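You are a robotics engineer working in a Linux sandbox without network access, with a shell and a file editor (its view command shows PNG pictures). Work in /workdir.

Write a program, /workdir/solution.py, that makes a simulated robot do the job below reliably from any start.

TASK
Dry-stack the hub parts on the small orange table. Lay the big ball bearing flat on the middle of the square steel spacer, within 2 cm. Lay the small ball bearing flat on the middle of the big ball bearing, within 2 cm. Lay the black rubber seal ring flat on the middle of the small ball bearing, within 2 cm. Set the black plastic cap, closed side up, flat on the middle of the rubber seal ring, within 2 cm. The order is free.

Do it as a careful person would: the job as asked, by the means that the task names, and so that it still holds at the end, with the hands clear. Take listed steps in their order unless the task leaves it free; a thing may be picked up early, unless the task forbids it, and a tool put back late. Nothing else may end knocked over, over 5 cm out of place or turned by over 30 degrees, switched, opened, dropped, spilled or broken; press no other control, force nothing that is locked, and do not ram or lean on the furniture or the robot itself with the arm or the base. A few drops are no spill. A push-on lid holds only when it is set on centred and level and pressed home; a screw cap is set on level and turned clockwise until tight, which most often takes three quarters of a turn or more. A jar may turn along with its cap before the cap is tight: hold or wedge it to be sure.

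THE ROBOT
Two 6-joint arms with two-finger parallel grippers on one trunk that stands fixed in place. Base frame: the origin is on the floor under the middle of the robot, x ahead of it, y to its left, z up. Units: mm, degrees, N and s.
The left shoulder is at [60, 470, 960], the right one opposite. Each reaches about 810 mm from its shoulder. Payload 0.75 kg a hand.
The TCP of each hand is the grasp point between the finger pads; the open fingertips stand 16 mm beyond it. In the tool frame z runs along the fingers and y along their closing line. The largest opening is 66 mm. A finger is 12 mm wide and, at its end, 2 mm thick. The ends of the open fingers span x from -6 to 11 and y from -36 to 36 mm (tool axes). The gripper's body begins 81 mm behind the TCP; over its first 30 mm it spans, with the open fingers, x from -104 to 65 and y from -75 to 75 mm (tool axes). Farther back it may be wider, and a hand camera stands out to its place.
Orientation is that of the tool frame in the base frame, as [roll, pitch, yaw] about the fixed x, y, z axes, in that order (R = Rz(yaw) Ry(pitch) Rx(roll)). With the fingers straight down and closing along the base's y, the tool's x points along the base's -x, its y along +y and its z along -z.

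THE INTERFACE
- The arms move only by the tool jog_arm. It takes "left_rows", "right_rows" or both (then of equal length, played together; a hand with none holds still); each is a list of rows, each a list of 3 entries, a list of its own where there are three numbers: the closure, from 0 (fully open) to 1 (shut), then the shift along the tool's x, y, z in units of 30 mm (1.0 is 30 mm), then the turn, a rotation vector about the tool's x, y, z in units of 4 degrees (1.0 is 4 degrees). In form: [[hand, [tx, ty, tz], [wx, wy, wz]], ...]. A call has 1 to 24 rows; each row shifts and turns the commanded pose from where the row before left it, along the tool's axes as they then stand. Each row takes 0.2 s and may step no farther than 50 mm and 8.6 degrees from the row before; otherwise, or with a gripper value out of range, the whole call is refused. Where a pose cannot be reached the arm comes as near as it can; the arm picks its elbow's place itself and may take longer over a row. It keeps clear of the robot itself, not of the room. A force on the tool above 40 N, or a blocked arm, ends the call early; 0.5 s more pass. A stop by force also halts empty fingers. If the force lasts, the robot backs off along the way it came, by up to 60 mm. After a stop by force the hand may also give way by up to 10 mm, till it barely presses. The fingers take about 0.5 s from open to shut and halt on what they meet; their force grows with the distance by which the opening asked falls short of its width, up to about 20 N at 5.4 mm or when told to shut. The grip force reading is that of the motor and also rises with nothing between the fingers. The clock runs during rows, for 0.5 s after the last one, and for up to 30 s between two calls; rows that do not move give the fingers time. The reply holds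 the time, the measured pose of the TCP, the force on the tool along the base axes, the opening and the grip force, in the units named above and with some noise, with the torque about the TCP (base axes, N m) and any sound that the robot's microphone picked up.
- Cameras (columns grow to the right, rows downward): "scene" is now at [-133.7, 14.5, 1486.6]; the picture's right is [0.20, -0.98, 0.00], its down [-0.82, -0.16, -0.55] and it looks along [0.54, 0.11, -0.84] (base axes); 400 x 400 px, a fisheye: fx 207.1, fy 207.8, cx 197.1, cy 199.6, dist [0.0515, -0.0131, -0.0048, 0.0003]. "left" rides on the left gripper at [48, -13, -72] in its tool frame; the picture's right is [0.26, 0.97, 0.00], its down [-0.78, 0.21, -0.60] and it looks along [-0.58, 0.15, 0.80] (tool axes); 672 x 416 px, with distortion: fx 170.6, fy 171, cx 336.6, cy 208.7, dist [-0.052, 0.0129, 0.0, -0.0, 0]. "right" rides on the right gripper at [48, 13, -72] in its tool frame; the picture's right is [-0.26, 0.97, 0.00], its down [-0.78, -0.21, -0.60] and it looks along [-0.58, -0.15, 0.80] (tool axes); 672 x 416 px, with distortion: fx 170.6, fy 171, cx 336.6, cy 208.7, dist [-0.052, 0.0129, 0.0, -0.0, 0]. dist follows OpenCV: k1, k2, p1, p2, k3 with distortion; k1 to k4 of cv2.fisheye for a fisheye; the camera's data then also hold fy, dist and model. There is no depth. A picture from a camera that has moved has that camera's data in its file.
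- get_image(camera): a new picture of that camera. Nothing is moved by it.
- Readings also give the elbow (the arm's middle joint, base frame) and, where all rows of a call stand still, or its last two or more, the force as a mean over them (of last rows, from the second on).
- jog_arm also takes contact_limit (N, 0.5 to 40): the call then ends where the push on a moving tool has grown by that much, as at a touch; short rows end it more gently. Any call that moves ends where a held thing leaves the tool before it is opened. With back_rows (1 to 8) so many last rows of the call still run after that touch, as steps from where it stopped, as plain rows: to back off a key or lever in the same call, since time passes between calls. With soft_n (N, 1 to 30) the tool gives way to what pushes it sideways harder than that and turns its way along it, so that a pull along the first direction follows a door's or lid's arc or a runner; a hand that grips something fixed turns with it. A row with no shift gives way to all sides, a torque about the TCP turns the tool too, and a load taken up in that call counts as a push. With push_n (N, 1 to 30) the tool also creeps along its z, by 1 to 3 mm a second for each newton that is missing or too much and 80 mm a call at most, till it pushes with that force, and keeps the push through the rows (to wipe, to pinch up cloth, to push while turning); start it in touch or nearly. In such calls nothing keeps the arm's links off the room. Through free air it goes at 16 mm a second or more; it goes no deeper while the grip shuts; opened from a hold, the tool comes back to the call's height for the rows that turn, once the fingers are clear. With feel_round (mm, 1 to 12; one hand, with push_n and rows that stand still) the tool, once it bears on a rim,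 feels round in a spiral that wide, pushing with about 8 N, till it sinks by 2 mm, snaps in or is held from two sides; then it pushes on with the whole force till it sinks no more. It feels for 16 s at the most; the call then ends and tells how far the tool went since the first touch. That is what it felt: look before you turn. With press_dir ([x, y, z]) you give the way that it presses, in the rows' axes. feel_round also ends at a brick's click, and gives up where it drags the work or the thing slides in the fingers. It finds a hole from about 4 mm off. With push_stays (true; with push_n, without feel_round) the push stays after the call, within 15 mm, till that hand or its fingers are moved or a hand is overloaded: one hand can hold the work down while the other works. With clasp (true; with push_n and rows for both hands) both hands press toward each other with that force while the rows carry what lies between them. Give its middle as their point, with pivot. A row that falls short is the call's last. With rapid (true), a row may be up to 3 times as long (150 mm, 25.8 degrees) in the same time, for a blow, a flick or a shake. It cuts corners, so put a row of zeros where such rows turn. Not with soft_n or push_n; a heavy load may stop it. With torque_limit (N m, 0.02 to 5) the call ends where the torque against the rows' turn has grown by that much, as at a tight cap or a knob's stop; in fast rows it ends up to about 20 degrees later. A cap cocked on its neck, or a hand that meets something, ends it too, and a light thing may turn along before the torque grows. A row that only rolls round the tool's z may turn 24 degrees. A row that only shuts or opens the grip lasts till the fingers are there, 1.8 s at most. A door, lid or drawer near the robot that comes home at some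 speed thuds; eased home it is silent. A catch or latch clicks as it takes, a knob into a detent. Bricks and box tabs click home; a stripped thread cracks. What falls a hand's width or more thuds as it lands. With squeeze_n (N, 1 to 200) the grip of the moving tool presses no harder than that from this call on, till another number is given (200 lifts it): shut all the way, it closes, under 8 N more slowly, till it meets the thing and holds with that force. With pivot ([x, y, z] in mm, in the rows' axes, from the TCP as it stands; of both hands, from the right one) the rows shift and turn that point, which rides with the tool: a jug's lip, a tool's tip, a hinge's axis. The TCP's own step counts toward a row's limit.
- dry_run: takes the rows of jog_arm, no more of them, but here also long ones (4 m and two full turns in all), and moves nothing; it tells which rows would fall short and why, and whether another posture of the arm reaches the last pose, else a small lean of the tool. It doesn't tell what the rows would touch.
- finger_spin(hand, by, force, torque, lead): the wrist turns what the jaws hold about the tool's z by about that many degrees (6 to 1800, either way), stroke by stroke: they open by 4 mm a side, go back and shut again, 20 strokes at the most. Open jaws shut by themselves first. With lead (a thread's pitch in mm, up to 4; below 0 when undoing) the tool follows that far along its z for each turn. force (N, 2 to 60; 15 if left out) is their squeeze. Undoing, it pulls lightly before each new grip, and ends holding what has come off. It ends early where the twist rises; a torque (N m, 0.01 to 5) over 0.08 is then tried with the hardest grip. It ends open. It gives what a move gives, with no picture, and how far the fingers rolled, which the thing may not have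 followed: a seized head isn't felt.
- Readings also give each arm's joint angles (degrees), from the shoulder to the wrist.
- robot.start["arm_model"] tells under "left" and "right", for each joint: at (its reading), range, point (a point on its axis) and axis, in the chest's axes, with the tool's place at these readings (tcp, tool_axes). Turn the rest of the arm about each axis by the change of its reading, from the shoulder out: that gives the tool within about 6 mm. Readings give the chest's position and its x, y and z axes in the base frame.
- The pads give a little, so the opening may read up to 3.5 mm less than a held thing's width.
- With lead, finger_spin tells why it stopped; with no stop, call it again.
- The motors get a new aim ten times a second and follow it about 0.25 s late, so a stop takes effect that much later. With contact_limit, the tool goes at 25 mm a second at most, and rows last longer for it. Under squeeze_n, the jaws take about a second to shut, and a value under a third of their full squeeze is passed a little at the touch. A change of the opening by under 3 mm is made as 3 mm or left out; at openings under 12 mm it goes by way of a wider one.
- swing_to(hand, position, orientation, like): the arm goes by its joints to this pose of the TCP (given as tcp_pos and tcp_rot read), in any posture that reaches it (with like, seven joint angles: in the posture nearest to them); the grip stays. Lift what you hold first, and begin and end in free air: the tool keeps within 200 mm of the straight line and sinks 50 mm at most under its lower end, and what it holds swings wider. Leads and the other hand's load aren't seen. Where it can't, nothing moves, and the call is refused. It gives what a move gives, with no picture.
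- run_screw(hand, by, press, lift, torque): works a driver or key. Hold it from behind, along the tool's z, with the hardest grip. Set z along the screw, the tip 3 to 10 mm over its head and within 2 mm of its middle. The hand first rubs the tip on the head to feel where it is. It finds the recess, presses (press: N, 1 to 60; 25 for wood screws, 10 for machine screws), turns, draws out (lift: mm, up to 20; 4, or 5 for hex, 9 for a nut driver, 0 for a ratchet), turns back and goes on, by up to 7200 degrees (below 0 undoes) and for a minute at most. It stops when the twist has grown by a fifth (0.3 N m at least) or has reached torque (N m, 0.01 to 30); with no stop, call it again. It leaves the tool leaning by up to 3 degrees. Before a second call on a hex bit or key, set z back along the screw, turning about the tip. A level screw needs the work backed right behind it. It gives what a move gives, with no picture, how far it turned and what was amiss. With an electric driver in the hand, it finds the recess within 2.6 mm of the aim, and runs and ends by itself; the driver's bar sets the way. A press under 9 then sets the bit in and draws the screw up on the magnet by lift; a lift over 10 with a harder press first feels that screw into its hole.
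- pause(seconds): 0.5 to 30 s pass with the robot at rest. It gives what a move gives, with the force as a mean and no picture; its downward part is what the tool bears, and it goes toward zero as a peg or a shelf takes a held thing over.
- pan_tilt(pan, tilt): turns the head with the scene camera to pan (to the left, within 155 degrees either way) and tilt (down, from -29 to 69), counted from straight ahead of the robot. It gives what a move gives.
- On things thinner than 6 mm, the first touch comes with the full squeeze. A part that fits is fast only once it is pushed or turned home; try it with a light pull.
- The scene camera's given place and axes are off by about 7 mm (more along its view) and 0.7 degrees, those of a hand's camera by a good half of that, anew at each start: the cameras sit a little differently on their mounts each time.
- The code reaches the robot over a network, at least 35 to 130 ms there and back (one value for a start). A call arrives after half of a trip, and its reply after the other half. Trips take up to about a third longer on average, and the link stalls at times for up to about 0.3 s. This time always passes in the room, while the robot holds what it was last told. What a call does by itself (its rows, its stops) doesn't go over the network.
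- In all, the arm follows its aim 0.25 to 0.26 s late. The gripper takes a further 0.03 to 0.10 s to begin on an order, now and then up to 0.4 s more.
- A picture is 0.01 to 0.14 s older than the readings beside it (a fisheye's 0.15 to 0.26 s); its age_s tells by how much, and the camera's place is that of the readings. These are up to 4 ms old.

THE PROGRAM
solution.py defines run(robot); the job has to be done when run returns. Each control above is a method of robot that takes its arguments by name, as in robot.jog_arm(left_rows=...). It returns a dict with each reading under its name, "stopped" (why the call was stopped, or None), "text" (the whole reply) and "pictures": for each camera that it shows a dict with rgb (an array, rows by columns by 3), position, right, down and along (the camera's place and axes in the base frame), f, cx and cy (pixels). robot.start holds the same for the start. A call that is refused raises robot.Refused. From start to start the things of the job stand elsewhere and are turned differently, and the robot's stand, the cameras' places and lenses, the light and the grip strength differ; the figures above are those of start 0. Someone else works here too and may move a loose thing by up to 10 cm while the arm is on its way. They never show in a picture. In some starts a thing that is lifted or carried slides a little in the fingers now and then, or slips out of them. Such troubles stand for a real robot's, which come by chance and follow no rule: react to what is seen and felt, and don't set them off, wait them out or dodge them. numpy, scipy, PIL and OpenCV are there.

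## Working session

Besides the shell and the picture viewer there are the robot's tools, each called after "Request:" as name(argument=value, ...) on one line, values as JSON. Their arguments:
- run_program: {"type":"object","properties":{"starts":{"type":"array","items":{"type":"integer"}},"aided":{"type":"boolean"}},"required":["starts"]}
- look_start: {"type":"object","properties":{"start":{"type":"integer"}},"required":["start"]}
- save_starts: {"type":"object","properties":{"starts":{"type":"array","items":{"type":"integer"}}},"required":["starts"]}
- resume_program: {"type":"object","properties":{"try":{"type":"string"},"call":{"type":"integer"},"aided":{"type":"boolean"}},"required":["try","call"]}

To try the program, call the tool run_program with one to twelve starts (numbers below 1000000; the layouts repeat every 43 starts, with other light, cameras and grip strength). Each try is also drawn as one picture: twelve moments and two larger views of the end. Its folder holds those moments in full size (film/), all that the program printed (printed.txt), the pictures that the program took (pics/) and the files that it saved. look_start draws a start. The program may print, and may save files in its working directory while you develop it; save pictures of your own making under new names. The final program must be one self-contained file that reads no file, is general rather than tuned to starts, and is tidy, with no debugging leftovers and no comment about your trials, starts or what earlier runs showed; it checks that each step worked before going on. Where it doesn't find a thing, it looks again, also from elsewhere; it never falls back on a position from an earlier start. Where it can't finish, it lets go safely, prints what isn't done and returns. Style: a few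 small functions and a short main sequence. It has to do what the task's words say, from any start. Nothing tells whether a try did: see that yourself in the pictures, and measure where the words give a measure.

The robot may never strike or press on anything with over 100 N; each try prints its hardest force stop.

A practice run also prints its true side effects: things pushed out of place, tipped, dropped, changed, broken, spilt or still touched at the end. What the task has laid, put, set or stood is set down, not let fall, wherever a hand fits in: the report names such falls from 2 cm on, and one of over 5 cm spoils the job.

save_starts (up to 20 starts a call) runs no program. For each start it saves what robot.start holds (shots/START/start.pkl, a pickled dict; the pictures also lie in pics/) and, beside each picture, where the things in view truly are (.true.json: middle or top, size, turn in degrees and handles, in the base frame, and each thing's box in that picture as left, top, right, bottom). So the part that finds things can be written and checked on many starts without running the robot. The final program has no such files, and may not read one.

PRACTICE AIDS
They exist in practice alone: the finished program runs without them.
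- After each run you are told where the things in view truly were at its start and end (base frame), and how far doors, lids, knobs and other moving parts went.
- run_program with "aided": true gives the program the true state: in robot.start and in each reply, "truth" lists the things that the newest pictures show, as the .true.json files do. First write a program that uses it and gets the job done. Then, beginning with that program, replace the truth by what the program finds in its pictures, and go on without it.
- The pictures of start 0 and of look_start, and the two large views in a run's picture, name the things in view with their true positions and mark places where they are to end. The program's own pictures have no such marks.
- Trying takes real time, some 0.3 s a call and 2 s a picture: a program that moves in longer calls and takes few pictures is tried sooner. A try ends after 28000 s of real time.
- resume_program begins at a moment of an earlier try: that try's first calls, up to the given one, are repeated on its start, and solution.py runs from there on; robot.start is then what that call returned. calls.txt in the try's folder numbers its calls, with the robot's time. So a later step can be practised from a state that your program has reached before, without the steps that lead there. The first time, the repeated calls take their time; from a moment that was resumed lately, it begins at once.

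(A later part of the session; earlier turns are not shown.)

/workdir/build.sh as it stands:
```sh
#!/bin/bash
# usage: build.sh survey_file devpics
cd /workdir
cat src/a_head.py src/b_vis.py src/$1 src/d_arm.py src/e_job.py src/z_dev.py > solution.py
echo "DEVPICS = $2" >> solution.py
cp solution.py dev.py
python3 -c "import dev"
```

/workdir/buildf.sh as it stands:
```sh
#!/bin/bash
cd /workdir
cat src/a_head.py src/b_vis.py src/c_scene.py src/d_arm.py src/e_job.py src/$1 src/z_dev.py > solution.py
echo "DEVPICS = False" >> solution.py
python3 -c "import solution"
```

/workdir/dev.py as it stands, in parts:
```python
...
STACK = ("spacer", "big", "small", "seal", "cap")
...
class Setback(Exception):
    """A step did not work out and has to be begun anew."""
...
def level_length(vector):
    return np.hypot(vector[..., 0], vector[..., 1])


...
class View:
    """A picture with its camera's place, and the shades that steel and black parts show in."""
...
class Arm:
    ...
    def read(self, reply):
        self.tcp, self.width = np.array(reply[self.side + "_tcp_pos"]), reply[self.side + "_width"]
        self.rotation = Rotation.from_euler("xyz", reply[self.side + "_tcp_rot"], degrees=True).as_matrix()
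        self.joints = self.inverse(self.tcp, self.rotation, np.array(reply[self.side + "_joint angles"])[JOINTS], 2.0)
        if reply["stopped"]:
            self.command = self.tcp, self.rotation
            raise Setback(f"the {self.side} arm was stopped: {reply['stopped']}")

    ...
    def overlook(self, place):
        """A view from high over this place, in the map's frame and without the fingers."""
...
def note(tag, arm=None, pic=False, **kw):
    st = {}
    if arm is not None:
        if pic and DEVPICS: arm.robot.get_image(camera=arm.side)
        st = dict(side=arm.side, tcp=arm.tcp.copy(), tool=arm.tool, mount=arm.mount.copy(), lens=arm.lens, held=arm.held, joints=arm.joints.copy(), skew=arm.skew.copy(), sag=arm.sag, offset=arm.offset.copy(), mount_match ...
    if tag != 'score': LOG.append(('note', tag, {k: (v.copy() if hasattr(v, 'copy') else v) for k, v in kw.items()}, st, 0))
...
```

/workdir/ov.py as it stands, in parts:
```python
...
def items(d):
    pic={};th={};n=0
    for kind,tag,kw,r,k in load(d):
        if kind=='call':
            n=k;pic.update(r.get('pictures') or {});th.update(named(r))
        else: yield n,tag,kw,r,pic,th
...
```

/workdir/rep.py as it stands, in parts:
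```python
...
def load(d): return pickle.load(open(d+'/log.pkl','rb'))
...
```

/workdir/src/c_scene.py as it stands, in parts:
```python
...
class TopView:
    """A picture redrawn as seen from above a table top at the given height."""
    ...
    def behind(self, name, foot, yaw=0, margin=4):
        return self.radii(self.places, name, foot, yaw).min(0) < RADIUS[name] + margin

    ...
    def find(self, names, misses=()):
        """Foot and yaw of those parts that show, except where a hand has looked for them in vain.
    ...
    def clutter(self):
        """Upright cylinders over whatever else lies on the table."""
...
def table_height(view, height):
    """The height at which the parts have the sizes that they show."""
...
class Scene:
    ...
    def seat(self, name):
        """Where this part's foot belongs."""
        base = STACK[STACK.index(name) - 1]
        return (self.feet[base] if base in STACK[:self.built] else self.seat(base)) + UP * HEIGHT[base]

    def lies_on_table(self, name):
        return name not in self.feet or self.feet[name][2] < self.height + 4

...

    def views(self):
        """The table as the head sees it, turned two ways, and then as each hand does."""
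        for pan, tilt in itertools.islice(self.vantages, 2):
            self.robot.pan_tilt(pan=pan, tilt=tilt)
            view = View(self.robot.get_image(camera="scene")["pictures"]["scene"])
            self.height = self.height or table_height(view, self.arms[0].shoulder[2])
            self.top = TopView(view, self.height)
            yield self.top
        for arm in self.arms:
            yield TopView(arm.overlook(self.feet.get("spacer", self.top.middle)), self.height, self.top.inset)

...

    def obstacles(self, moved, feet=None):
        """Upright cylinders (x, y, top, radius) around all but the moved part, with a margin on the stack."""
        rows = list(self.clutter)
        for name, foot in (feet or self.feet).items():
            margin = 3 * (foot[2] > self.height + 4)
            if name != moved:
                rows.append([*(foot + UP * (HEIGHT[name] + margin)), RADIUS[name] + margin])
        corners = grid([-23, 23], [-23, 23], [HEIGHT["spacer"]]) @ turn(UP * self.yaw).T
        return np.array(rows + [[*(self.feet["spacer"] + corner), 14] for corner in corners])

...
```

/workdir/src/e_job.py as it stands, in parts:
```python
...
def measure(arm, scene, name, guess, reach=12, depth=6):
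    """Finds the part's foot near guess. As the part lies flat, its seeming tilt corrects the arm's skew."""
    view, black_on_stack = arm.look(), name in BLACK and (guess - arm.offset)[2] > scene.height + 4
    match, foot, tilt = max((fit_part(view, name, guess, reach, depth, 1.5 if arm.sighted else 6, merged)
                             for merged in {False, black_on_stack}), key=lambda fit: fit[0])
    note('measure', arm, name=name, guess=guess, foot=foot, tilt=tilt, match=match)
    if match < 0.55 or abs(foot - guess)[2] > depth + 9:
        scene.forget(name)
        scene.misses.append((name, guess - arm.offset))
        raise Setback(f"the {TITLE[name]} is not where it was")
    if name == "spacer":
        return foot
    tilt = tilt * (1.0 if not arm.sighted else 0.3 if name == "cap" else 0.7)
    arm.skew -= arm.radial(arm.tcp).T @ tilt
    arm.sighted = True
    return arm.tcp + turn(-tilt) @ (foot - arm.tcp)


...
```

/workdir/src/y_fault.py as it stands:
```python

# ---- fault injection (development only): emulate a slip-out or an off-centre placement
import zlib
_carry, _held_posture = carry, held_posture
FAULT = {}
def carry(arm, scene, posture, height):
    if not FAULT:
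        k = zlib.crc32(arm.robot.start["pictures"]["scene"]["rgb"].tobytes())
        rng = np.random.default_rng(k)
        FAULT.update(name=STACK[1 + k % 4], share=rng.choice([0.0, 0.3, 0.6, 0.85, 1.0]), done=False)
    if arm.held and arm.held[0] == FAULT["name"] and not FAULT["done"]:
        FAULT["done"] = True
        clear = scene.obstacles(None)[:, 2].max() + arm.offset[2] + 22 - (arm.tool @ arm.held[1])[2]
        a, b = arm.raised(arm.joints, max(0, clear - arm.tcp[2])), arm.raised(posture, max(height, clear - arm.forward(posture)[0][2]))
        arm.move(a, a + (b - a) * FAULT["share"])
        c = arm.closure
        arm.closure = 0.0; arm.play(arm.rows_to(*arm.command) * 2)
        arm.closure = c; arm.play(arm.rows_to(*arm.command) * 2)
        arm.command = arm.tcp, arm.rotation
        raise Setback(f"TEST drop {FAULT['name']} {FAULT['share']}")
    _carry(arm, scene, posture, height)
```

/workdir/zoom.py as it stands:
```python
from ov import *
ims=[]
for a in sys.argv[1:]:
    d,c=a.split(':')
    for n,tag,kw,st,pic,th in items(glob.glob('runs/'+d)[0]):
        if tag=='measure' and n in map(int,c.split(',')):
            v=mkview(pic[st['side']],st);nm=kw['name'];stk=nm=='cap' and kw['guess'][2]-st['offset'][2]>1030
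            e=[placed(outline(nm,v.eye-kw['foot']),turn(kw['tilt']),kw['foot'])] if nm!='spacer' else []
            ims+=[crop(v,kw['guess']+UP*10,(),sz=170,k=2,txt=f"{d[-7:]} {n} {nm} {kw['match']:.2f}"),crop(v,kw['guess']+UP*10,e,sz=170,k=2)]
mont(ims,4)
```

Request:
run_program(starts=[130,131,132,133,134,135,137,138], aided=true)

```text
start 130: the program ran to its end; ended at 172 s after 135 calls; force stops 0; side effects: none; picture: runs/014_start130/film.png
truly, at the start (base frame, mm): ball bearing middle [335.0, 85.0, 993.0], turned 17.0 degrees; drilled spacer middle [454.0, 48.0, 993.0], turned 85.0 degrees; ball bearing middle [350.0, -112.0, 993.0], turned 105.0 degrees; oil seal middle [417.0, 141.0, 988.0], turned -162.0 degrees; gear oil can cap middle [459.0, -94.0, 993.0], turned 63.0 degrees; gearbox jack lever middle [244.0, 138.0, 855.0], turned to -0.0 degrees (shut 0.0, open 34.0); m-twelve nut middle [563.0, -90.0, 990.0], turned -90.0 degrees; gearbox table middle [500.0, 0.0, 848.0], slid to -0.0 (shut 0.0, open 90.0)
truly, at the end (base frame, mm): ball bearing middle [456.0, 47.0, 1009.0], turned 26.0 degrees; drilled spacer middle [454.0, 48.0, 993.0], turned 85.0 degrees; ball bearing middle [457.0, 47.0, 1025.0], turned 112.0 degrees; oil seal middle [457.0, 47.0, 1036.0], turned -164.0 degrees; gear oil can cap middle [456.0, 47.0, 1048.0], turned 67.0 degrees
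truly, parts that move: gearbox jack lever turns from 0 (shut) to 34 (open) degrees: -0 at the start, -0 to -0 on the way, -0 at the end; gearbox table slides from 0 (shut) to 90 (open) mm: -0 at the start, -0 to -0 on the way, -0 at the end; gearbox jack release valve turns from 0 (shut) to 90 (open) degrees: 0 at the start, 0 to 0 on the way, 0 at the end
TEST drop small 0.6
All parts are stacked.

start 131: the program ran to its end; ended at 183 s after 142 calls; force stops 0; side effects: none; picture: runs/014_start131/film.png
truly, at the start (base frame, mm): ball bearing middle [381.0, 56.0, 993.0], turned 7.0 degrees; drilled spacer middle [509.0, -47.0, 993.0], turned -8.0 degrees; ball bearing middle [410.0, -109.0, 993.0], turned 149.0 degrees; oil seal middle [379.0, -7.0, 988.0], turned -175.0 degrees; gear oil can cap middle [562.0, -129.0, 993.0], turned -140.0 degrees; gearbox jack lever middle [294.0, 88.0, 855.0], turned to -0.0 degrees (shut 0.0, open 34.0); m-twelve nut middle [613.0, -140.0, 990.0], turned -90.0 degrees; gearbox table middle [550.0, -50.0, 848.0], slid to -0.0 (shut 0.0, open 90.0)
truly, at the end (base frame, mm): ball bearing middle [511.0, -46.0, 1009.0], turned 2.0 degrees; drilled spacer middle [510.0, -48.0, 993.0], turned -10.0 degrees; ball bearing middle [511.0, -46.0, 1025.0], turned 148.0 degrees; oil seal middle [509.0, -47.0, 1036.0], turned 174.0 degrees; gear oil can cap middle [509.0, -46.0, 1048.0], turned -155.0 degrees
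truly, parts that move: gearbox jack lever turns from 0 (shut) to 34 (open) degrees: -0 at the start, -0 to -0 on the way, -0 at the end; gearbox table slides from 0 (shut) to 90 (open) mm: -0 at the start, -0 to -0 on the way, -0 at the end; gearbox jack release valve turns from 0 (shut) to 90 (open) degrees: 0 at the start, 0 to 0 on the way, 0 at the end
TEST drop big 0.6
the cap is not where it was
All parts are stacked.

start 132: the program ran to its end; ended at 171 s after 129 calls; force stops 0; side effects: none; picture: runs/014_start132/film.png
truly, at the start (base frame, mm): ball bearing middle [383.0, 85.0, 993.0], turned -74.0 degrees; drilled spacer middle [488.0, 78.0, 993.0], turned -147.0 degrees; ball bearing middle [346.0, -75.0, 993.0], turned 158.0 degrees; oil seal middle [646.0, 127.0, 988.0], turned -144.0 degrees; gear oil can cap middle [573.0, -106.0, 993.0], turned -162.0 degrees; gearbox jack lever middle [244.0, 138.0, 855.0], turned to -0.0 degrees (shut 0.0, open 34.0); gearbox table middle [500.0, 0.0, 848.0], slid to -0.0 (shut 0.0, open 90.0); m-twelve nut middle [678.0, -90.0, 990.0], turned -90.0 degrees
truly, at the end (base frame, mm): ball bearing middle [489.0, 78.0, 1009.0], turned -63.0 degrees; drilled spacer middle [488.0, 78.0, 993.0], turned -147.0 degrees; ball bearing middle [489.0, 78.0, 1025.0], turned -179.0 degrees; oil seal middle [487.0, 78.0, 1036.0], turned -176.0 degrees; gear oil can cap middle [486.0, 77.0, 1048.0], turned -148.0 degrees
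truly, parts that move: gearbox jack lever turns from 0 (shut) to 34 (open) degrees: -0 at the start, -0 to -0 on the way, -0 at the end; gearbox table slides from 0 (shut) to 90 (open) mm: -0 at the start, -0 to -0 on the way, -0 at the end; gearbox jack release valve turns from 0 (shut) to 90 (open) degrees: 0 at the start, 0 to 0 on the way, 0 at the end
TEST drop seal 0.0
All parts are stacked.

start 133: the program ran to its end; ended at 187 s after 139 calls; force stops 0; side effects: none; picture: runs/014_start133/film.png
truly, at the start (base frame, mm): ball bearing middle [327.0, 106.0, 993.0], turned 79.0 degrees; drilled spacer middle [427.0, 99.0, 993.0], turned 116.0 degrees; ball bearing middle [337.0, -72.0, 993.0], turned 85.0 degrees; oil seal middle [550.0, 84.0, 988.0], turned -65.0 degrees; gear oil can cap middle [485.0, -133.0, 993.0], turned -10.0 degrees; gearbox jack lever middle [244.0, 138.0, 855.0], turned to -0.0 degrees (shut 0.0, open 34.0); m-twelve nut middle [559.0, -90.0, 990.0], turned -90.0 degrees; gearbox table middle [500.0, 0.0, 848.0], slid to -0.0 (shut 0.0, open 90.0)
truly, at the end (base frame, mm): ball bearing middle [428.0, 97.0, 1009.0], turned 89.0 degrees; drilled spacer middle [427.0, 99.0, 993.0], turned 116.0 degrees; ball bearing middle [427.0, 98.0, 1025.0], turned 107.0 degrees; oil seal middle [426.0, 97.0, 1036.0], turned -134.0 degrees; gear oil can cap middle [425.0, 95.0, 1048.0], turned 2.0 degrees
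truly, parts that move: gearbox jack lever turns from 0 (shut) to 34 (open) degrees: -0 at the start, -0 to -0 on the way, -0 at the end; gearbox table slides from 0 (shut) to 90 (open) mm: -0 at the start, -0 to -0 on the way, -0 at the end; gearbox jack release valve turns from 0 (shut) to 90 (open) degrees: 0 at the start, 0 to 0 on the way, 0 at the end
TEST drop seal 0.85
All parts are stacked.

start 134: the program ran to its end; ended at 250 s after 175 calls; force stops 0; side effects: none; picture: runs/014_start134/film.png
truly, at the start (base frame, mm): ball bearing middle [406.0, -59.0, 993.0], turned -41.0 degrees; drilled spacer middle [528.0, -84.0, 993.0], turned 27.0 degrees; ball bearing middle [372.0, -161.0, 993.0], turned -48.0 degrees; oil seal middle [475.0, 53.0, 988.0], turned -46.0 degrees; gear oil can cap middle [500.0, -176.0, 993.0], turned -38.0 degrees; m-twelve nut middle [616.0, -140.0, 990.0], turned -90.0 degrees; gearbox jack lever middle [294.0, 88.0, 855.0], turned to -0.0 degrees (shut 0.0, open 34.0); gearbox table middle [550.0, -50.0, 848.0], slid to -0.0 (shut 0.0, open 90.0)
truly, at the end (base frame, mm): ball bearing middle [529.0, -84.0, 1009.0], turned -63.0 degrees; drilled spacer middle [528.0, -84.0, 993.0], turned 27.0 degrees; ball bearing middle [529.0, -84.0, 1025.0], turned -56.0 degrees; oil seal middle [528.0, -84.0, 1036.0], turned -59.0 degrees; gear oil can cap middle [529.0, -85.0, 1048.0], turned -34.0 degrees
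truly, parts that move: gearbox jack lever turns from 0 (shut) to 34 (open) degrees: -0 at the start, -0 to -0 on the way, -0 at the end; gearbox table slides from 0 (shut) to 90 (open) mm: -0 at the start, -0 to -0 on the way, -0 at the end; gearbox jack release valve turns from 0 (shut) to 90 (open) degrees: 0 at the start, 0 to 0 on the way, 0 at the end
TEST drop big 1.0
the big bearing is not where it was
the big bearing is not where it was
the big bearing lies off the middle
All parts are stacked.

start 135: the program ran to its end; ended at 180 s after 137 calls; force stops 0; side effects: none; picture: runs/014_start135/film.png
truly, at the start (base frame, mm): ball bearing middle [378.0, 73.0, 993.0], turned -171.0 degrees; drilled spacer middle [465.0, -48.0, 993.0], turned 105.0 degrees; ball bearing middle [424.0, -165.0, 993.0], turned 129.0 degrees; oil seal middle [571.0, 9.0, 988.0], turned 111.0 degrees; gear oil can cap middle [641.0, -178.0, 993.0], turned -110.0 degrees; gearbox jack lever middle [294.0, 88.0, 855.0], turned to -0.0 degrees (shut 0.0, open 34.0); gearbox table middle [550.0, -50.0, 848.0], slid to -0.0 (shut 0.0, open 90.0)
truly, at the end (base frame, mm): ball bearing middle [467.0, -48.0, 1009.0], turned 173.0 degrees; drilled spacer middle [465.0, -48.0, 993.0], turned 105.0 degrees; ball bearing middle [467.0, -48.0, 1025.0], turned 134.0 degrees; oil seal middle [467.0, -48.0, 1036.0], turned 133.0 degrees; gear oil can cap middle [465.0, -49.0, 1048.0], turned -92.0 degrees
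truly, parts that move: gearbox jack lever turns from 0 (shut) to 34 (open) degrees: -0 at the start, -0 to -0 on the way, -0 at the end; gearbox table slides from 0 (shut) to 90 (open) mm: -0 at the start, -0 to -0 on the way, -0 at the end; gearbox jack release valve turns from 0 (shut) to 90 (open) degrees: 0 at the start, 0 to 0 on the way, 0 at the end
TEST drop seal 0.3
All parts are stacked.

start 137: the program ran to its end; ended at 342 s after 273 calls; force stops 0; side effects: stock bearing doesn't lie flat; picture: runs/014_start137/film.png
truly, at the start (base frame, mm): ball bearing middle [334.0, 75.0, 993.0], turned -76.0 degrees; drilled spacer middle [444.0, -25.0, 993.0], turned -109.0 degrees; ball bearing middle [346.0, -105.0, 993.0], turned 47.0 degrees; oil seal middle [482.0, 98.0, 988.0], turned -119.0 degrees; gear oil can cap middle [501.0, -200.0, 993.0], turned -106.0 degrees; gearbox jack lever middle [244.0, 88.0, 855.0], turned to -0.0 degrees (shut 0.0, open 34.0); m-twelve nut middle [585.0, -140.0, 990.0], turned -90.0 degrees; gearbox table middle [500.0, -50.0, 848.0], slid to -0.0 (shut 0.0, open 90.0)
truly, at the end (base frame, mm): ball bearing middle [447.0, -35.0, 1005.0], turned -82.0 degrees; drilled spacer middle [487.0, -50.0, 993.0], turned -108.0 degrees; ball bearing middle [346.0, -105.0, 993.0], turned 47.0 degrees; oil seal middle [482.0, 98.0, 989.0], turned -119.0 degrees; gear oil can cap middle [501.0, -200.0, 993.0], turned -106.0 degrees
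truly, parts that move: gearbox jack lever turns from 0 (shut) to 34 (open) degrees: -0 at the start, -0 to -0 on the way, -0 at the end; gearbox table slides from 0 (shut) to 90 (open) mm: -0 at the start, -0 to -0 on the way, -0 at the end; gearbox jack release valve turns from 0 (shut) to 90 (open) degrees: 0 at the start, 0 to 0 on the way, 0 at the end
TEST drop big 0.6
the fingers do not hold the big bearing
the fingers do not hold the big bearing
the fingers do not hold the big bearing
the fingers do not hold the big bearing
the fingers do not hold the big bearing
the fingers do not hold the big bearing
the fingers do not hold the big bearing
the big bearing is not where it was
the big bearing is not where it was
the big bearing is not where it was
the big bearing is not where it was
the big bearing is not where it was
the big bearing is not where it was
the big bearing is not where it was
the big bearing is not where it was
Not stacked: big bearing, small bearing, seal ring, cap

start 138: the program ran to its end; ended at 166 s after 135 calls; force stops 0; side effects: none; picture: runs/014_start138/film.png
truly, at the start (base frame, mm): ball bearing middle [371.0, 30.0, 993.0], turned 23.0 degrees; drilled spacer middle [534.0, -88.0, 993.0], turned -113.0 degrees; ball bearing middle [437.0, -63.0, 993.0], turned -102.0 degrees; oil seal middle [452.0, 85.0, 988.0], turned 165.0 degrees; gear oil can cap middle [536.0, -183.0, 993.0], turned -46.0 degrees; gearbox jack lever middle [244.0, 88.0, 855.0], turned to -0.0 degrees (shut 0.0, open 34.0); gearbox table middle [500.0, -50.0, 848.0], slid to -0.0 (shut 0.0, open 90.0); m-twelve nut middle [645.0, -140.0, 990.0], turned -90.0 degrees
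truly, at the end (base frame, mm): ball bearing middle [533.0, -87.0, 1009.0], turned -29.0 degrees; drilled spacer middle [534.0, -88.0, 993.0], turned -113.0 degrees; ball bearing middle [534.0, -85.0, 1025.0], turned -113.0 degrees; oil seal middle [532.0, -86.0, 1036.0], turned 150.0 degrees; gear oil can cap middle [531.0, -86.0, 1048.0], turned -41.0 degrees
truly, parts that move: gearbox jack lever turns from 0 (shut) to 34 (open) degrees: -0 at the start, -0 to -0 on the way, -0 at the end; gearbox table slides from 0 (shut) to 90 (open) mm: -0 at the start, -0 to -0 on the way, -0 at the end; gearbox jack release valve turns from 0 (shut) to 90 (open) degrees: 0 at the start, 0 to 0 on the way, 0 at the end
TEST drop big 0.3
All parts are stacked.
```

```bash
cd /workdir; python3 rep.py 014_start137 18 75 -t| cut -c1-170 | grep -v " map " | head -50; python3 zoom.py 014_start137:34,38,57,61 2>&1 | tail -1
```

```text
===== runs/014_start137
19 27s grip r width=50.80
      truth big [332.0, 73.0, 1019.0] tilt 2
      truth big [402.0, 14.0, 1048.0] tilt 5
      truth big [400.0, 11.0, 1002.0] tilt 21
23 33s setback r why=TEST drop big 0.6 width=0.00
29 40s choose l name=big cost=4.01 goal=[ 430.   -18.  1021.6]
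32 44s measure l name=big guess=[ 388.    18.  1005.6] foot=[395.8  17.3 996.8] tilt=[ -4.8 -13.3   0. ] match=0.92
32 44s plan l cost=3.80 heading=-39.04 tilt=28 offset=[-24.7  11.1 -14. ] skew=[-8.1 11.6  0. ]
36 49s measure l name=big guess=[363.3  29.1 991.7] foot=[380.9  25.6 987.4] tilt=[ 0.2 -1.7  0. ] match=0.74
38 50s measure l name=big guess=[379.4  25.5 987. ] foot=[384.5  24.1 988.3] tilt=[-0.3 -2.4  0. ] match=0.84
40 51s measure l name=big guess=[382.5  24.3 988. ] foot=[384.1  23.8 988.1] tilt=[-0.2 -1.5  0. ] match=0.87
      truth big [407.0, -3.0, 1001.0] tilt 20
      truth spacer [457.0, -31.0, 993.0] tilt 0
44 57s grip l width=0.00
44 57s setback l why=the fingers do not hold the big bearing width=0.00
50 64s choose l name=big cost=5.65 goal=[ 444.   -28.  1021.6]
53 68s measure l name=big guess=[388.9   7.9 988. ] foot=[367.9  17.6 983.5] tilt=[ 0.3 -0.5  0. ] match=0.93
53 68s plan l cost=5.65 heading=-16.99 tilt=28 offset=[-27.   15.  -22.2] skew=[-11.7  14.1   0. ]
57 72s measure l name=big guess=[367.   17.  983.5] foot=[388.5   8.9 979.1] tilt=[ 0.7 -0.5  0. ] match=0.92
59 74s measure l name=big guess=[388.1   8.3 979.1] foot=[391.3   7.8 986.5] tilt=[ 0.2 -0.3  0. ] match=0.90
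61 75s measure l name=big guess=[391.1   7.7 986.4] foot=[388.5   8.6 987. ] tilt=[-0.  -0.3  0. ] match=0.91
      truth big [427.0, -7.0, 1004.0] tilt 26
      truth spacer [465.0, -34.0, 993.0] tilt 0
65 80s grip l width=0.00
65 80s setback l why=the fingers do not hold the big bearing width=0.00
71 88s choose l name=big cost=10.13 goal=[ 454.   -28.  1021.6]
74 92s measure l name=big guess=[406.2   6.6 987. ] foot=[385.9  11.9 988. ] tilt=[-0.9 -1.1  0. ] match=0.80
74 92s plan l cost=10.13 heading=-38.17 tilt=28 offset=[-27.7  13.3 -17.8] skew=[-12.9  14.9   0. ]
```

```bash
cd /workdir; cat > t28.py <<'E'
import sys,glob,pickle,numpy as np,collections
np.set_printoptions(precision=1,suppress=True)
R=collections.defaultdict(list)
for d in sorted(glob.glob('runs/01[023]*')):
    seen=set()
    for kind,tag,kw,r,n in pickle.load(open(d+'/log.pkl','rb')):
        if tag=='measure' and kw['match']>.55 and '012_start86' not in d:
            R[r['side'] in seen,kw['name']].append(np.linalg.norm(kw['tilt']));seen.add(r['side']);R[True,'skew'].append(np.linalg.norm(r['skew']))
for k,v in sorted(R.items()): print(k,len(v),np.percentile(v,[50,90,100]))
E
python3 t28.py; python3 rep.py 014_start134 18 80 -t| cut -c1-170 | head -40
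```

```text
(False, 'big') 30 [2.6 4.8 6. ]
(False, 'cap') 8 [3.9 5.6 6.4]
(False, 'seal') 5 [1.6 2.4 2.6]
(False, 'small') 13 [2.1 4.4 4.6]
(True, 'big') 141 [0.2 0.5 0.8]
(True, 'cap') 105 [0.3 0.6 0.9]
(True, 'seal') 164 [0.3 0.7 1.4]
(True, 'skew') 690 [2.5 5.2 8.1]
(True, 'small') 158 [0.2 0.5 1. ]
(True, 'spacer') 66 [0.3 0.5 0.9]
===== runs/014_start134
      truth big [404.0, -61.0, 1020.0] tilt 3
      truth big [524.0, -87.0, 1062.0] tilt 5
      truth big [530.0, -84.0, 1009.0] tilt 0
21 27s setback r why=TEST drop big 1.0 width=0.00
27 map h996 b1 spa[512 -82 996] cap[ 482 -172  996] sma[ 354 -160  996] sea[456  54 996] cl [[594, -139, 1007, 15]]
29 map h996 b1 spa[510 -82 996] cap[ 480 -172  996] sma[ 352 -160  996] sea[456  54 996] cl [[594, -135, 1007, 14]]
35 map h996 b1 spa[516 -74 996] cap[ 486 -158  996] sma[456  66 996] sea[456  54 996] big[ 352 -150  996] cl [[594, -135, 1007, 14]]
35 50s choose r name=big cost=4.30 goal=[ 516.   -74.  1012.4]
38 54s measure r name=big guess=[ 368.3 -149.7  991.1] foot=[ 364.1 -162.1  990.2] tilt=[-0.1  0.   0. ] match=0.29
38 54s setback r why=the big bearing is not where it was width=65.50
41 map h996 b1 spa[510 -82 996] cap[ 480 -172  996] sma[ 352 -160  996] sea[456  54 996] cl [[594, -139, 1007, 14]]
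43 map h996 b1 spa[512 -82 996] cap[ 480 -172  996] sma[ 352 -160  996] sea[456  54 996] cl [[594, -139, 1007, 12]]
49 map h996 b1 spa[516 -76 996] cap[ 486 -158  996] sma[ 358 -152  996] sea[456  54 996] big[454  68 996] cl [[594, -139, 1007, 12]]
49 73s choose l name=big cost=7.72 goal=[ 516.   -76.  1012.4]
52 77s measure l name=big guess=[454.   68.  996.4] foot=[459.3  83.  996.6] tilt=[-2.1  0.3  0. ] match=0.39
52 77s setback l why=the big bearing is not where it was width=65.90
55 map h996 b1 spa[508 -84 996] cap[ 480 -172  996] sma[ 352 -158  996] sea[456  54 996] cl [[592, -135, 1007, 16]]
57 map h996 b1 spa[512 -80 996] cap[ 482 -172  996] sma[ 354 -160  996] sea[456  52 996] cl [[594, -139, 1007, 14]]
63 map h996 b1 spa[516 -74 996] cap[ 486 -158  996] sma[456  68 996] sea[468  56 996] cl [[594, -139, 1007, 14]]
67 map h996 b1 spa[508 -88 996] cap[ 476 -180  996] sma[454  52 996] sea[468  56 996] cl [[594, -139, 1007, 14]]
70 106s measure l name=big guess=[ 508.   -88.  1012.4] foot=[ 522.4  -74.8 1003.7] tilt=[1.1 2.2 0. ] match=0.91
70 106s placed l name=big off=[ 4.9 22.4 -3.6]
70 106s setback l why=the big bearing lies off the middle width=65.90
75 map h996 b1 spa[512 -82 996] cap[ 482 -172  996] sma[ 352 -160  996] sea[456  52 996] big[ 528  -78 1012] cl [[592, -137, 1007, 13]]
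75 117s choose r name=big cost=10.40 goal=[ 512.   -82.  1012.4]
78 121s measure r name=big guess=[ 544.8  -77.5 1007.1] foot=[ 527.7  -82.6 1007.9] tilt=[ 0.4 -0.2  0. ] match=0.84
78 121s plan r cost=10.20 heading=47.45 tilt=28 offset=[-1.1 -5.4 -4.6] skew=[-1.6  1.8  0. ]
```

```bash
cd /workdir; python3 - <<'E'
def sub(f,a,b,n=1):
    s=open(f).read(); assert s.count(a)==1,(f,a,s.count(a)); s=s.replace(a,b); open(f,'w').write(s)
f='src/e_job.py'
sub(f,'''As the part lies flat, its seeming tilt corrects the arm's skew."""''','''Unless the part leans on something, its seeming tilt corrects the arm's skew."""''')
sub(f,'''    if name == "spacer":
        return foot
''','''    if name == "spacer" or np.linalg.norm(tilt) > (3 if arm.sighted else 8):
        return foot
''')
f='src/c_scene.py'
s=open(f).read()
a=s.index('    def views(self):'); b=s.index('    def obstacles(self')
s=s[:a]+'''    def enter(self, found):
        """Notes where parts were found. A stack goes with its spacer where that has clearly been moved."""
        for name, (foot, yaw) in found.items():
            if name != "spacer":
                self.feet[name] = foot
            elif self.built == 1 or level_length(foot - self.feet[name]) > 16:
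                self.feet[name], self.yaw = foot, yaw
                for stacked in STACK[1:self.built]:
                    self.feet[stacked] = self.seat(stacked)

    def strike(self, top, names, margin):
        """Leaves these parts out of the view, a lost one where it would lie on the stack."""
        for name in names if "spacer" in self.feet else set(names) & set(self.feet):
            top.free &= ~top.behind(name, self.feet[name] if name in self.feet else self.seat(name), self.yaw, margin)

    def look_by_head(self):
        """Enters all that shows. A part that does not show keeps its place."""
        pan, tilt = next(self.vantages)
        self.robot.pan_tilt(pan=pan, tilt=tilt)
        view = View(self.robot.get_image(camera="scene")["pictures"]["scene"])
        self.height = self.height or table_height(view, self.arms[0].shoulder[2])
        self.top = TopView(view, self.height)
        self.enter(self.top.find(["spacer"]))
        loose = [name for name in STACK[self.built:] if self.lies_on_table(name)]
        self.strike(self.top, [name for name in STACK[:self.built + 1] if name not in loose or name not in self.feet], 6)
        self.enter(self.top.find(loose, self.misses))
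        self.clutter = self.top.clutter()

    def look_by_hand(self, arm):
        """Enters what the head has not found."""
        top = TopView(arm.overlook(self.feet.get("spacer", self.top.middle)), self.height, self.top.inset)
        self.strike(top, [*self.feet, STACK[self.built]], 15)
        self.enter(top.find([name for name in STACK if name not in self.feet], self.misses))

    def survey(self):
        """Looks till the spacer and the next part are known: with the head turned two ways, then with each hand."""
        for arm in (None, None, *self.arms):
            self.look_by_hand(arm) if arm else self.look_by_head()
            note('map', feet=dict(self.feet), yaw=self.yaw, height=self.height, clutter=self.clutter, built=self.built)
            if "spacer" in self.feet and STACK[self.built] in self.feet:
                return
        if "spacer" not in self.feet:
            raise Setback("the spacer is not in sight")

'''+s[b:]
open(f,'w').write(s)
E
sed -i 's/\[0.0, 0.3, 0.6, 0.85, 1.0\]/[0.55, 0.6, 0.7, 0.8, 0.9]/' src/y_fault.py; ./build.sh c_scene.py False; ./buildf.sh y_fault.py
```

```text
(no output)
```

```bash
cd /workdir; sed -i 's/\[0.55, 0.6, 0.7, 0.8, 0.9\]/[0.55, 0.7, 0.6, 0.8, 0.9]/' src/y_fault.py; ./buildf.sh y_fault.py
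```

```text
(no output)
```

Request:
run_program(starts=[137,134,139,140,141,145,146,147], aided=true)

```text
start 137: the program ran to its end; ended at 253 s after 196 calls; force stops 0; side effects: stock bearing doesn't lie flat; picture: runs/015_start137/film.png
truly, at the start (base frame, mm): ball bearing middle [334.0, 75.0, 993.0], turned -76.0 degrees; drilled spacer middle [444.0, -25.0, 993.0], turned -109.0 degrees; ball bearing middle [346.0, -105.0, 993.0], turned 47.0 degrees; oil seal middle [482.0, 98.0, 988.0], turned -119.0 degrees; gear oil can cap middle [501.0, -200.0, 993.0], turned -106.0 degrees; gearbox jack lever middle [244.0, 88.0, 855.0], turned to -0.0 degrees (shut 0.0, open 34.0); m-twelve nut middle [585.0, -140.0, 990.0], turned -90.0 degrees; gearbox table middle [500.0, -50.0, 848.0], slid to -0.0 (shut 0.0, open 90.0)
truly, at the end (base frame, mm): ball bearing middle [407.0, 10.0, 1003.0], turned -85.0 degrees; drilled spacer middle [444.0, -25.0, 993.0], turned -109.0 degrees; ball bearing middle [346.0, -105.0, 993.0], turned 47.0 degrees; oil seal middle [482.0, 98.0, 989.0], turned -119.0 degrees; gear oil can cap middle [501.0, -200.0, 993.0], turned -106.0 degrees
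truly, parts that move: gearbox jack lever turns from 0 (shut) to 34 (open) degrees: -0 at the start, -0 to -0 on the way, -0 at the end; gearbox table slides from 0 (shut) to 90 (open) mm: -0 at the start, -0 to -0 on the way, -0 at the end; gearbox jack release valve turns from 0 (shut) to 90 (open) degrees: 0 at the start, 0 to 0 on the way, 0 at the end
TEST drop big 0.6
the big bearing is not where it was
the big bearing is not where it was
the big bearing is not where it was
the big bearing is not where it was
the big bearing is not where it was
the big bearing is not where it was
the big bearing is not where it was
the big bearing is not where it was
the big bearing is not where it was
the big bearing is not where it was
the big bearing is not where it was
the big bearing is not where it was
the big bearing is not where it was
the big bearing is not where it was
the big bearing is not where it was
Not stacked: big bearing, small bearing, seal ring, cap

start 134: the program ran to its end; ended at 219 s after 165 calls; force stops 0; side effects: none; picture: runs/015_start134/film.png
truly, at the start (base frame, mm): ball bearing middle [406.0, -59.0, 993.0], turned -41.0 degrees; drilled spacer middle [528.0, -84.0, 993.0], turned 27.0 degrees; ball bearing middle [372.0, -161.0, 993.0], turned -48.0 degrees; oil seal middle [475.0, 53.0, 988.0], turned -46.0 degrees; gear oil can cap middle [500.0, -176.0, 993.0], turned -38.0 degrees; m-twelve nut middle [616.0, -140.0, 990.0], turned -90.0 degrees; gearbox jack lever middle [294.0, 88.0, 855.0], turned to -0.0 degrees (shut 0.0, open 34.0); gearbox table middle [550.0, -50.0, 848.0], slid to -0.0 (shut 0.0, open 90.0)
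truly, at the end (base frame, mm): ball bearing middle [528.0, -83.0, 1009.0], turned -56.0 degrees; drilled spacer middle [528.0, -84.0, 993.0], turned 27.0 degrees; ball bearing middle [529.0, -83.0, 1025.0], turned -57.0 degrees; oil seal middle [529.0, -85.0, 1036.0], turned -60.0 degrees; gear oil can cap middle [530.0, -85.0, 1048.0], turned -35.0 degrees
truly, parts that move: gearbox jack lever turns from 0 (shut) to 34 (open) degrees: -0 at the start, -0 to -0 on the way, -0 at the end; gearbox table slides from 0 (shut) to 90 (open) mm: -0 at the start, -0 to -0 on the way, -0 at the end; gearbox jack release valve turns from 0 (shut) to 90 (open) degrees: 0 at the start, 0 to 0 on the way, 0 at the end
TEST drop big 0.9
the big bearing is not where it was
the big bearing lies off the middle
All parts are stacked.

start 139: the program ran to its end; ended at 429 s after 320 calls; force stops 0; side effects: fluid can cap was dropped, not set down; picture: runs/015_start139/film.png
truly, at the start (base frame, mm): ball bearing middle [428.0, 189.0, 993.0], turned 104.0 degrees; drilled spacer middle [463.0, 13.0, 993.0], turned -29.0 degrees; ball bearing middle [474.0, -90.0, 993.0], turned 96.0 degrees; oil seal middle [490.0, 104.0, 988.0], turned 10.0 degrees; gear oil can cap middle [558.0, -58.0, 993.0], turned -6.0 degrees; gearbox jack lever middle [294.0, 188.0, 855.0], turned to -0.0 degrees (shut 0.0, open 34.0); m-twelve nut middle [620.0, -40.0, 990.0], turned -90.0 degrees; gearbox table middle [550.0, 50.0, 848.0], slid to -0.0 (shut 0.0, open 90.0)
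truly, at the end (base frame, mm): ball bearing middle [465.0, 13.0, 1009.0], turned 95.0 degrees; drilled spacer middle [463.0, 13.0, 993.0], turned -29.0 degrees; ball bearing middle [465.0, 13.0, 1025.0], turned 103.0 degrees; oil seal middle [465.0, 14.0, 1036.0], turned 3.0 degrees; gear oil can cap middle [630.0, -110.0, 993.0], turned 18.0 degrees; gearbox jack lever middle [294.0, 188.0, 855.0], turned to -0.0 degrees (shut 0.0, open 34.0)
truly, parts that move: gearbox jack lever turns from 0 (shut) to 34 (open) degrees: -0 at the start, -0 to -0 on the way, -0 at the end; gearbox table slides from 0 (shut) to 90 (open) mm: -0 at the start, -0 to -0 on the way, -0 at the end
TEST drop cap 0.7
the cap is not where it was
the cap is not where it was
the cap is not where it was
the cap is not where it was
the cap is not where it was
the cap is not where it was
the cap is not where it was
the cap is not where it was
the cap is not where it was
the cap is not where it was
the cap is not where it was
the cap is not where it was
Not stacked: cap

start 140: the program ran to its end; ended at 363 s after 288 calls; force stops 0; side effects: small part was dropped, not set down; small part doesn't lie flat; picture: runs/015_start140/film.png
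truly, at the start (base frame, mm): ball bearing middle [335.0, 148.0, 993.0], turned 94.0 degrees; drilled spacer middle [359.0, 39.0, 993.0], turned -102.0 degrees; ball bearing middle [428.0, -113.0, 993.0], turned 98.0 degrees; oil seal middle [444.0, 85.0, 988.0], turned 107.0 degrees; gear oil can cap middle [492.0, -124.0, 993.0], turned -167.0 degrees; gearbox jack lever middle [244.0, 138.0, 855.0], turned to -0.0 degrees (shut 0.0, open 34.0); m-twelve nut middle [563.0, -90.0, 990.0], turned -90.0 degrees; gearbox table middle [500.0, 0.0, 848.0], slid to -0.0 (shut 0.0, open 90.0)
truly, at the end (base frame, mm): ball bearing middle [360.0, 39.0, 1009.0], turned 88.0 degrees; drilled spacer middle [359.0, 39.0, 993.0], turned -102.0 degrees; ball bearing middle [359.0, 38.0, 1025.0], turned 112.0 degrees; oil seal middle [393.0, 69.0, 999.0], turned 151.0 degrees; gear oil can cap middle [492.0, -124.0, 993.0], turned -167.0 degrees
truly, parts that move: gearbox jack lever turns from 0 (shut) to 34 (open) degrees: -0 at the start, -0 to -0 on the way, -0 at the end; gearbox table slides from 0 (shut) to 90 (open) mm: -0 at the start, -0 to -0 on the way, -0 at the end; gearbox jack release valve turns from 0 (shut) to 90 (open) degrees: 0 at the start, 0 to 0 on the way, 0 at the end
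TEST drop seal 0.8
the seal ring is not where it was
the seal ring is not where it was
the seal ring is not where it was
the seal ring is not where it was
the seal ring is not where it was
the seal ring is not where it was
the seal ring is not where it was
the seal ring is not where it was
the seal ring is not where it was
the seal ring is not where it was
the seal ring is not where it was
the seal ring is not where it was
the seal ring is not where it was
Not stacked: seal ring, cap

start 141: the program ran to its end; ended at 266 s after 201 calls; force stops 0; side effects: none; picture: runs/015_start141/film.png
truly, at the start (base frame, mm): ball bearing middle [351.0, 141.0, 993.0], turned 154.0 degrees; drilled spacer middle [417.0, 28.0, 993.0], turned 11.0 degrees; ball bearing middle [383.0, -114.0, 993.0], turned -8.0 degrees; oil seal middle [549.0, 91.0, 988.0], turned 150.0 degrees; gear oil can cap middle [519.0, -143.0, 993.0], turned 15.0 degrees; gearbox jack lever middle [244.0, 138.0, 855.0], turned to -0.0 degrees (shut 0.0, open 34.0); m-twelve nut middle [576.0, -90.0, 990.0], turned -90.0 degrees; gearbox table middle [500.0, 0.0, 848.0], slid to -0.0 (shut 0.0, open 90.0)
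truly, at the end (base frame, mm): ball bearing middle [418.0, 27.0, 1009.0], turned 151.0 degrees; drilled spacer middle [417.0, 28.0, 993.0], turned 11.0 degrees; ball bearing middle [418.0, 28.0, 1025.0], turned -1.0 degrees; oil seal middle [416.0, 28.0, 1036.0], turned -164.0 degrees; gear oil can cap middle [416.0, 28.0, 1048.0], turned 33.0 degrees
truly, parts that move: gearbox jack lever turns from 0 (shut) to 34 (open) degrees: -0 at the start, -0 to -0 on the way, -0 at the end; gearbox table slides from 0 (shut) to 90 (open) mm: -0 at the start, -0 to -0 on the way, -0 at the end; gearbox jack release valve turns from 0 (shut) to 90 (open) degrees: 0 at the start, 0 to 0 on the way, 0 at the end
TEST drop seal 0.55
the seal ring is not where it was
the seal ring is not where it was
the seal ring is not where it was
the seal ring is not where it was
All parts are stacked.

start 145: the program ran to its end; ended at 195 s after 150 calls; force stops 0; side effects: none; picture: runs/015_start145/film.png
truly, at the start (base frame, mm): ball bearing middle [393.0, 142.0, 993.0], turned 157.0 degrees; drilled spacer middle [445.0, 31.0, 993.0], turned -153.0 degrees; ball bearing middle [388.0, -100.0, 993.0], turned -171.0 degrees; oil seal middle [586.0, 169.0, 988.0], turned -79.0 degrees; gear oil can cap middle [458.0, -61.0, 993.0], turned -59.0 degrees; gearbox jack lever middle [294.0, 188.0, 855.0], turned to -0.0 degrees (shut 0.0, open 34.0); m-twelve nut middle [614.0, -40.0, 990.0], turned -90.0 degrees; gearbox table middle [550.0, 50.0, 848.0], slid to -0.0 (shut 0.0, open 90.0)
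truly, at the end (base frame, mm): ball bearing middle [447.0, 30.0, 1009.0], turned 153.0 degrees; drilled spacer middle [445.0, 31.0, 993.0], turned -153.0 degrees; ball bearing middle [447.0, 29.0, 1025.0], turned -170.0 degrees; oil seal middle [448.0, 28.0, 1036.0], turned 140.0 degrees; gear oil can cap middle [448.0, 29.0, 1048.0], turned -51.0 degrees; gearbox jack lever middle [294.0, 188.0, 855.0], turned to -0.0 degrees (shut 0.0, open 34.0)
truly, parts that move: gearbox jack lever turns from 0 (shut) to 34 (open) degrees: -0 at the start, -0 to -0 on the way, -0 at the end; gearbox table slides from 0 (shut) to 90 (open) mm: -0 at the start, -0 to -0 on the way, -0 at the end; gearbox jack release valve turns from 0 (shut) to 90 (open) degrees: 0 at the start, 0 to 0 on the way, 0 at the end
TEST drop seal 0.55
the cap is not where it was
All parts are stacked.

start 146: the program ran to its end; ended at 174 s after 134 calls; force stops 0; side effects: none; picture: runs/015_start146/film.png
truly, at the start (base frame, mm): ball bearing middle [345.0, 84.0, 993.0], turned 22.0 degrees; drilled spacer middle [399.0, -18.0, 993.0], turned -49.0 degrees; ball bearing middle [369.0, -135.0, 993.0], turned -176.0 degrees; oil seal middle [423.0, 74.0, 988.0], turned -15.0 degrees; gear oil can cap middle [453.0, -136.0, 993.0], turned -3.0 degrees; gearbox jack lever middle [244.0, 138.0, 855.0], turned to -0.0 degrees (shut 0.0, open 34.0); m-twelve nut middle [574.0, -90.0, 990.0], turned -90.0 degrees; gearbox table middle [500.0, 0.0, 848.0], slid to -0.0 (shut 0.0, open 90.0)
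truly, at the end (base frame, mm): ball bearing middle [400.0, -18.0, 1009.0], turned 22.0 degrees; drilled spacer middle [399.0, -18.0, 993.0], turned -49.0 degrees; ball bearing middle [400.0, -19.0, 1025.0], turned -172.0 degrees; oil seal middle [400.0, -17.0, 1036.0], turned 75.0 degrees; gear oil can cap middle [399.0, -18.0, 1048.0], turned 8.0 degrees
truly, parts that move: gearbox jack lever turns from 0 (shut) to 34 (open) degrees: -0 at the start, -0 to -0 on the way, -0 at the end; gearbox table slides from 0 (shut) to 90 (open) mm: -0 at the start, -0 to -0 on the way, -0 at the end; gearbox jack release valve turns from 0 (shut) to 90 (open) degrees: 0 at the start, 0 to 0 on the way, 0 at the end
TEST drop seal 0.9
All parts are stacked.

start 147: the program ran to its end; ended at 210 s after 164 calls; force stops 0; side effects: stock bearing doesn't lie flat; picture: runs/015_start147/film.png
truly, at the start (base frame, mm): ball bearing middle [376.0, 127.0, 993.0], turned -105.0 degrees; drilled spacer middle [350.0, -21.0, 993.0], turned 158.0 degrees; ball bearing middle [401.0, -102.0, 993.0], turned 9.0 degrees; oil seal middle [612.0, 117.0, 988.0], turned 40.0 degrees; gear oil can cap middle [561.0, 6.0, 993.0], turned 139.0 degrees; gearbox jack lever middle [244.0, 138.0, 855.0], turned to -0.0 degrees (shut 0.0, open 34.0); gearbox table middle [500.0, 0.0, 848.0], slid to -0.0 (shut 0.0, open 90.0); m-twelve nut middle [667.0, -90.0, 990.0], turned -90.0 degrees
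truly, at the end (base frame, mm): ball bearing middle [366.0, 32.0, 1001.0], turned -112.0 degrees; drilled spacer middle [350.0, -21.0, 993.0], turned 158.0 degrees; ball bearing middle [401.0, -102.0, 993.0], turned 9.0 degrees; gear oil can cap middle [561.0, 6.0, 993.0], turned 139.0 degrees; gearbox jack lever middle [244.0, 138.0, 855.0], turned to -0.0 degrees (shut 0.0, open 34.0)
truly, parts that move: gearbox jack lever turns from 0 (shut) to 34 (open) degrees: -0 at the start, -0 to -0 on the way, -0 at the end; gearbox table slides from 0 (shut) to 90 (open) mm: -0 at the start, -0 to -0 on the way, -0 at the end
TEST drop big 0.8
the big bearing is not where it was
the big bearing is not where it was
the big bearing is not where it was
the big bearing is not where it was
the big bearing is not where it was
the big bearing is not where it was
the big bearing is not where it was
the big bearing is not where it was
the big bearing is not where it was
the big bearing is not where it was
the big bearing is not where it was
the big bearing is not where it was
the big bearing is not where it was
the big bearing is not where it was
the big bearing is not where it was
Not stacked: big bearing, small bearing, seal ring, cap
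```

```bash
cd /workdir; for s in 137 147 140 139; do python3 rep.py 015_start$s -t | cut -c1-150 | grep -A9 -m1 "TEST" | grep -v choose; done; python3 rep.py 015_start139 -t | grep "truth cap" | tail -1
```

```text
24 33s setback r why=TEST drop big 0.6 width=0.00
30 map h1001 b1 spa[ 438  -20 1001] cap[ 492 -192 1001] sma[ 334 -100 1001] sea[ 472  102 1001] big[ 400   18 1001] cl [[577, -133, 1012, 15]]
33 44s measure l name=big guess=[ 400.    18.  1000.7] foot=[ 399.4   17.8 1000.8] tilt=[-3.4 -6.3  0. ] match=0.56
33 44s plan l cost=3.30 heading=-45.56 tilt=28 offset=[-14.8   7.5  -2.7] skew=[-3.   6.5  0. ]
37 48s measure l name=big guess=[385.2  25.5 998.1] foot=[400.6  17.9 990.9] tilt=[-0.  -0.4  0. ] match=0.40
37 48s setback l why=the big bearing is not where it was width=66.00
40 map h1001 b1 spa[ 438  -26 1001] cap[ 492 -196 1001] sma[ 404   18 1001] sea[ 474  100 1001] big[ 336 -104 1001] cl [[441, 23, 1012, 6], [577, -135
43 56s measure l name=big guess=[321.2 -96.5 998.1] foot=[327.4 -89.1 986.9] tilt=[-0.1 -0.   0. ] match=0.29
24 32s setback l why=TEST drop big 0.8 width=0.00
30 map h996 b1 spa[340 -22 996] cap[552   4 996] sma[ 390 -104  996] sea[602 112 996] big[364  30 996] cl [[653, -94, 1007, 16]]
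33 43s measure r name=big guess=[364.   30.  995.7] foot=[372.5  39.1 969.9] tilt=[-12.2   4.    0. ] match=0.52
33 43s setback r why=the big bearing is not where it was width=65.90
37 map h996 b1 spa[342 -24 996] cap[554   0 996] sma[366  30 996] sea[604 110 996] big[ 394 -106  996] cl [[653, -96, 1007, 15]]
40 52s measure r name=big guess=[ 394.  -106.   995.7] foot=[413.8 -96.6 954.2] tilt=[-3.2  4.8  0. ] match=0.92
40 52s setback r why=the big bearing is not where it was width=65.90
43 map h996 b1 spa[342 -22 996] cap[554   4 996] sma[ 394 -104  996] sea[606 112 996] big[352   8 996] cl [[371, 32, 1007, 31], [657, -96, 1007, 14]]
76 105s setback l why=TEST drop seal 0.8 width=0.00
82 map h1021 b3 spa[ 346   44 1021] cap[ 480 -116 1021] big[ 346   45 1037] sma[ 346   44 1053] cl [[553, -80, 1032, 17]]
84 map h1021 b3 spa[ 346   44 1021] cap[ 480 -114 1021] big[ 346   45 1037] sma[ 346   44 1053] cl [[552, -80, 1032, 17]]
88 map h1021 b3 spa[ 346   44 1021] cap[ 480 -114 1021] big[ 346   45 1037] sma[ 346   44 1053] cl [[552, -80, 1032, 17]]
92 map h1021 b3 spa[ 346   44 1021] cap[ 480 -114 1021] big[ 346   45 1037] sma[ 346   44 1053] cl [[552, -80, 1032, 17]]
95 128s measure l name=seal guess=[ 355.5   38.7 1037.4] foot=[ 342.4   53.9 1038.2] tilt=[0.1 0.1 0. ] match=0.42
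95 128s setback l why=the seal ring is not where it was width=65.80
98 map h1021 b3 spa[ 346   44 1021] cap[ 482 -116 1021] big[ 346   45 1037] sma[ 346   44 1053] cl [[554, -82, 1032, 14]]
100 map h1021 b3 spa[ 346   44 1021] cap[ 480 -116 1021] big[ 346   45 1037] sma[ 346   44 1053] cl [[551, -80, 1032, 16]]
104 map h1021 b3 spa[ 346   44 1021] cap[ 480 -116 1021] big[ 346   45 1037] sma[ 346   44 1053] cl [[551, -80, 1032, 16]]
106 140s setback r why=TEST drop cap 0.7 width=0.00
112 map h1005 b4 spa[ 446   16 1005] big[ 447   17 1021] sma[ 446   18 1037] sea[ 448   18 1053] cl [[598, -35, 1016, 16], [604, -93, 1016, 22]]
114 map h1005 b4 spa[ 446   16 1005] big[ 447   17 1021] sma[ 446   18 1037] sea[ 448   18 1053] cl [[598, -37, 1016, 17], [604, -95, 1016, 22]]
118 map h1005 b4 spa[ 446   16 1005] big[ 447   17 1021] sma[ 446   18 1037] sea[ 448   18 1053] cl [[598, -37, 1016, 17], [604, -95, 1016, 22]]
122 map h1005 b4 spa[ 446   16 1005] big[ 447   17 1021] sma[ 446   18 1037] sea[ 448   18 1053] cl [[598, -37, 1016, 17], [604, -95, 1016, 22]]
125 162s measure r name=cap guess=[ 462.5   15.  1040. ] foot=[ 456.5    8.9 1036.9] tilt=[0.1 0.  0. ] match=0.52
125 162s setback r why=the cap is not where it was width=65.90
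129 map h1005 b4 spa[ 446   16 1005] big[ 447   17 1021] sma[ 446   18 1037] sea[ 448   18 1053] cl [[598, -33, 1016, 17], [604, -93, 1016, 20]]
131 map h1005 b4 spa[ 446   16 1005] big[ 447   17 1021] sma[ 446   18 1037] sea[ 448   18 1053] cl [[598, -35, 1016, 16], [604, -93, 1016, 22]]
135 map h1005 b4 spa[ 446   16 1005] big[ 447   17 1021] sma[ 446   18 1037] sea[ 448   18 1053] cl [[598, -35, 1016, 16], [604, -93, 1016, 22]]
      truth cap [630.0, -110.0, 993.0] tilt 180
```

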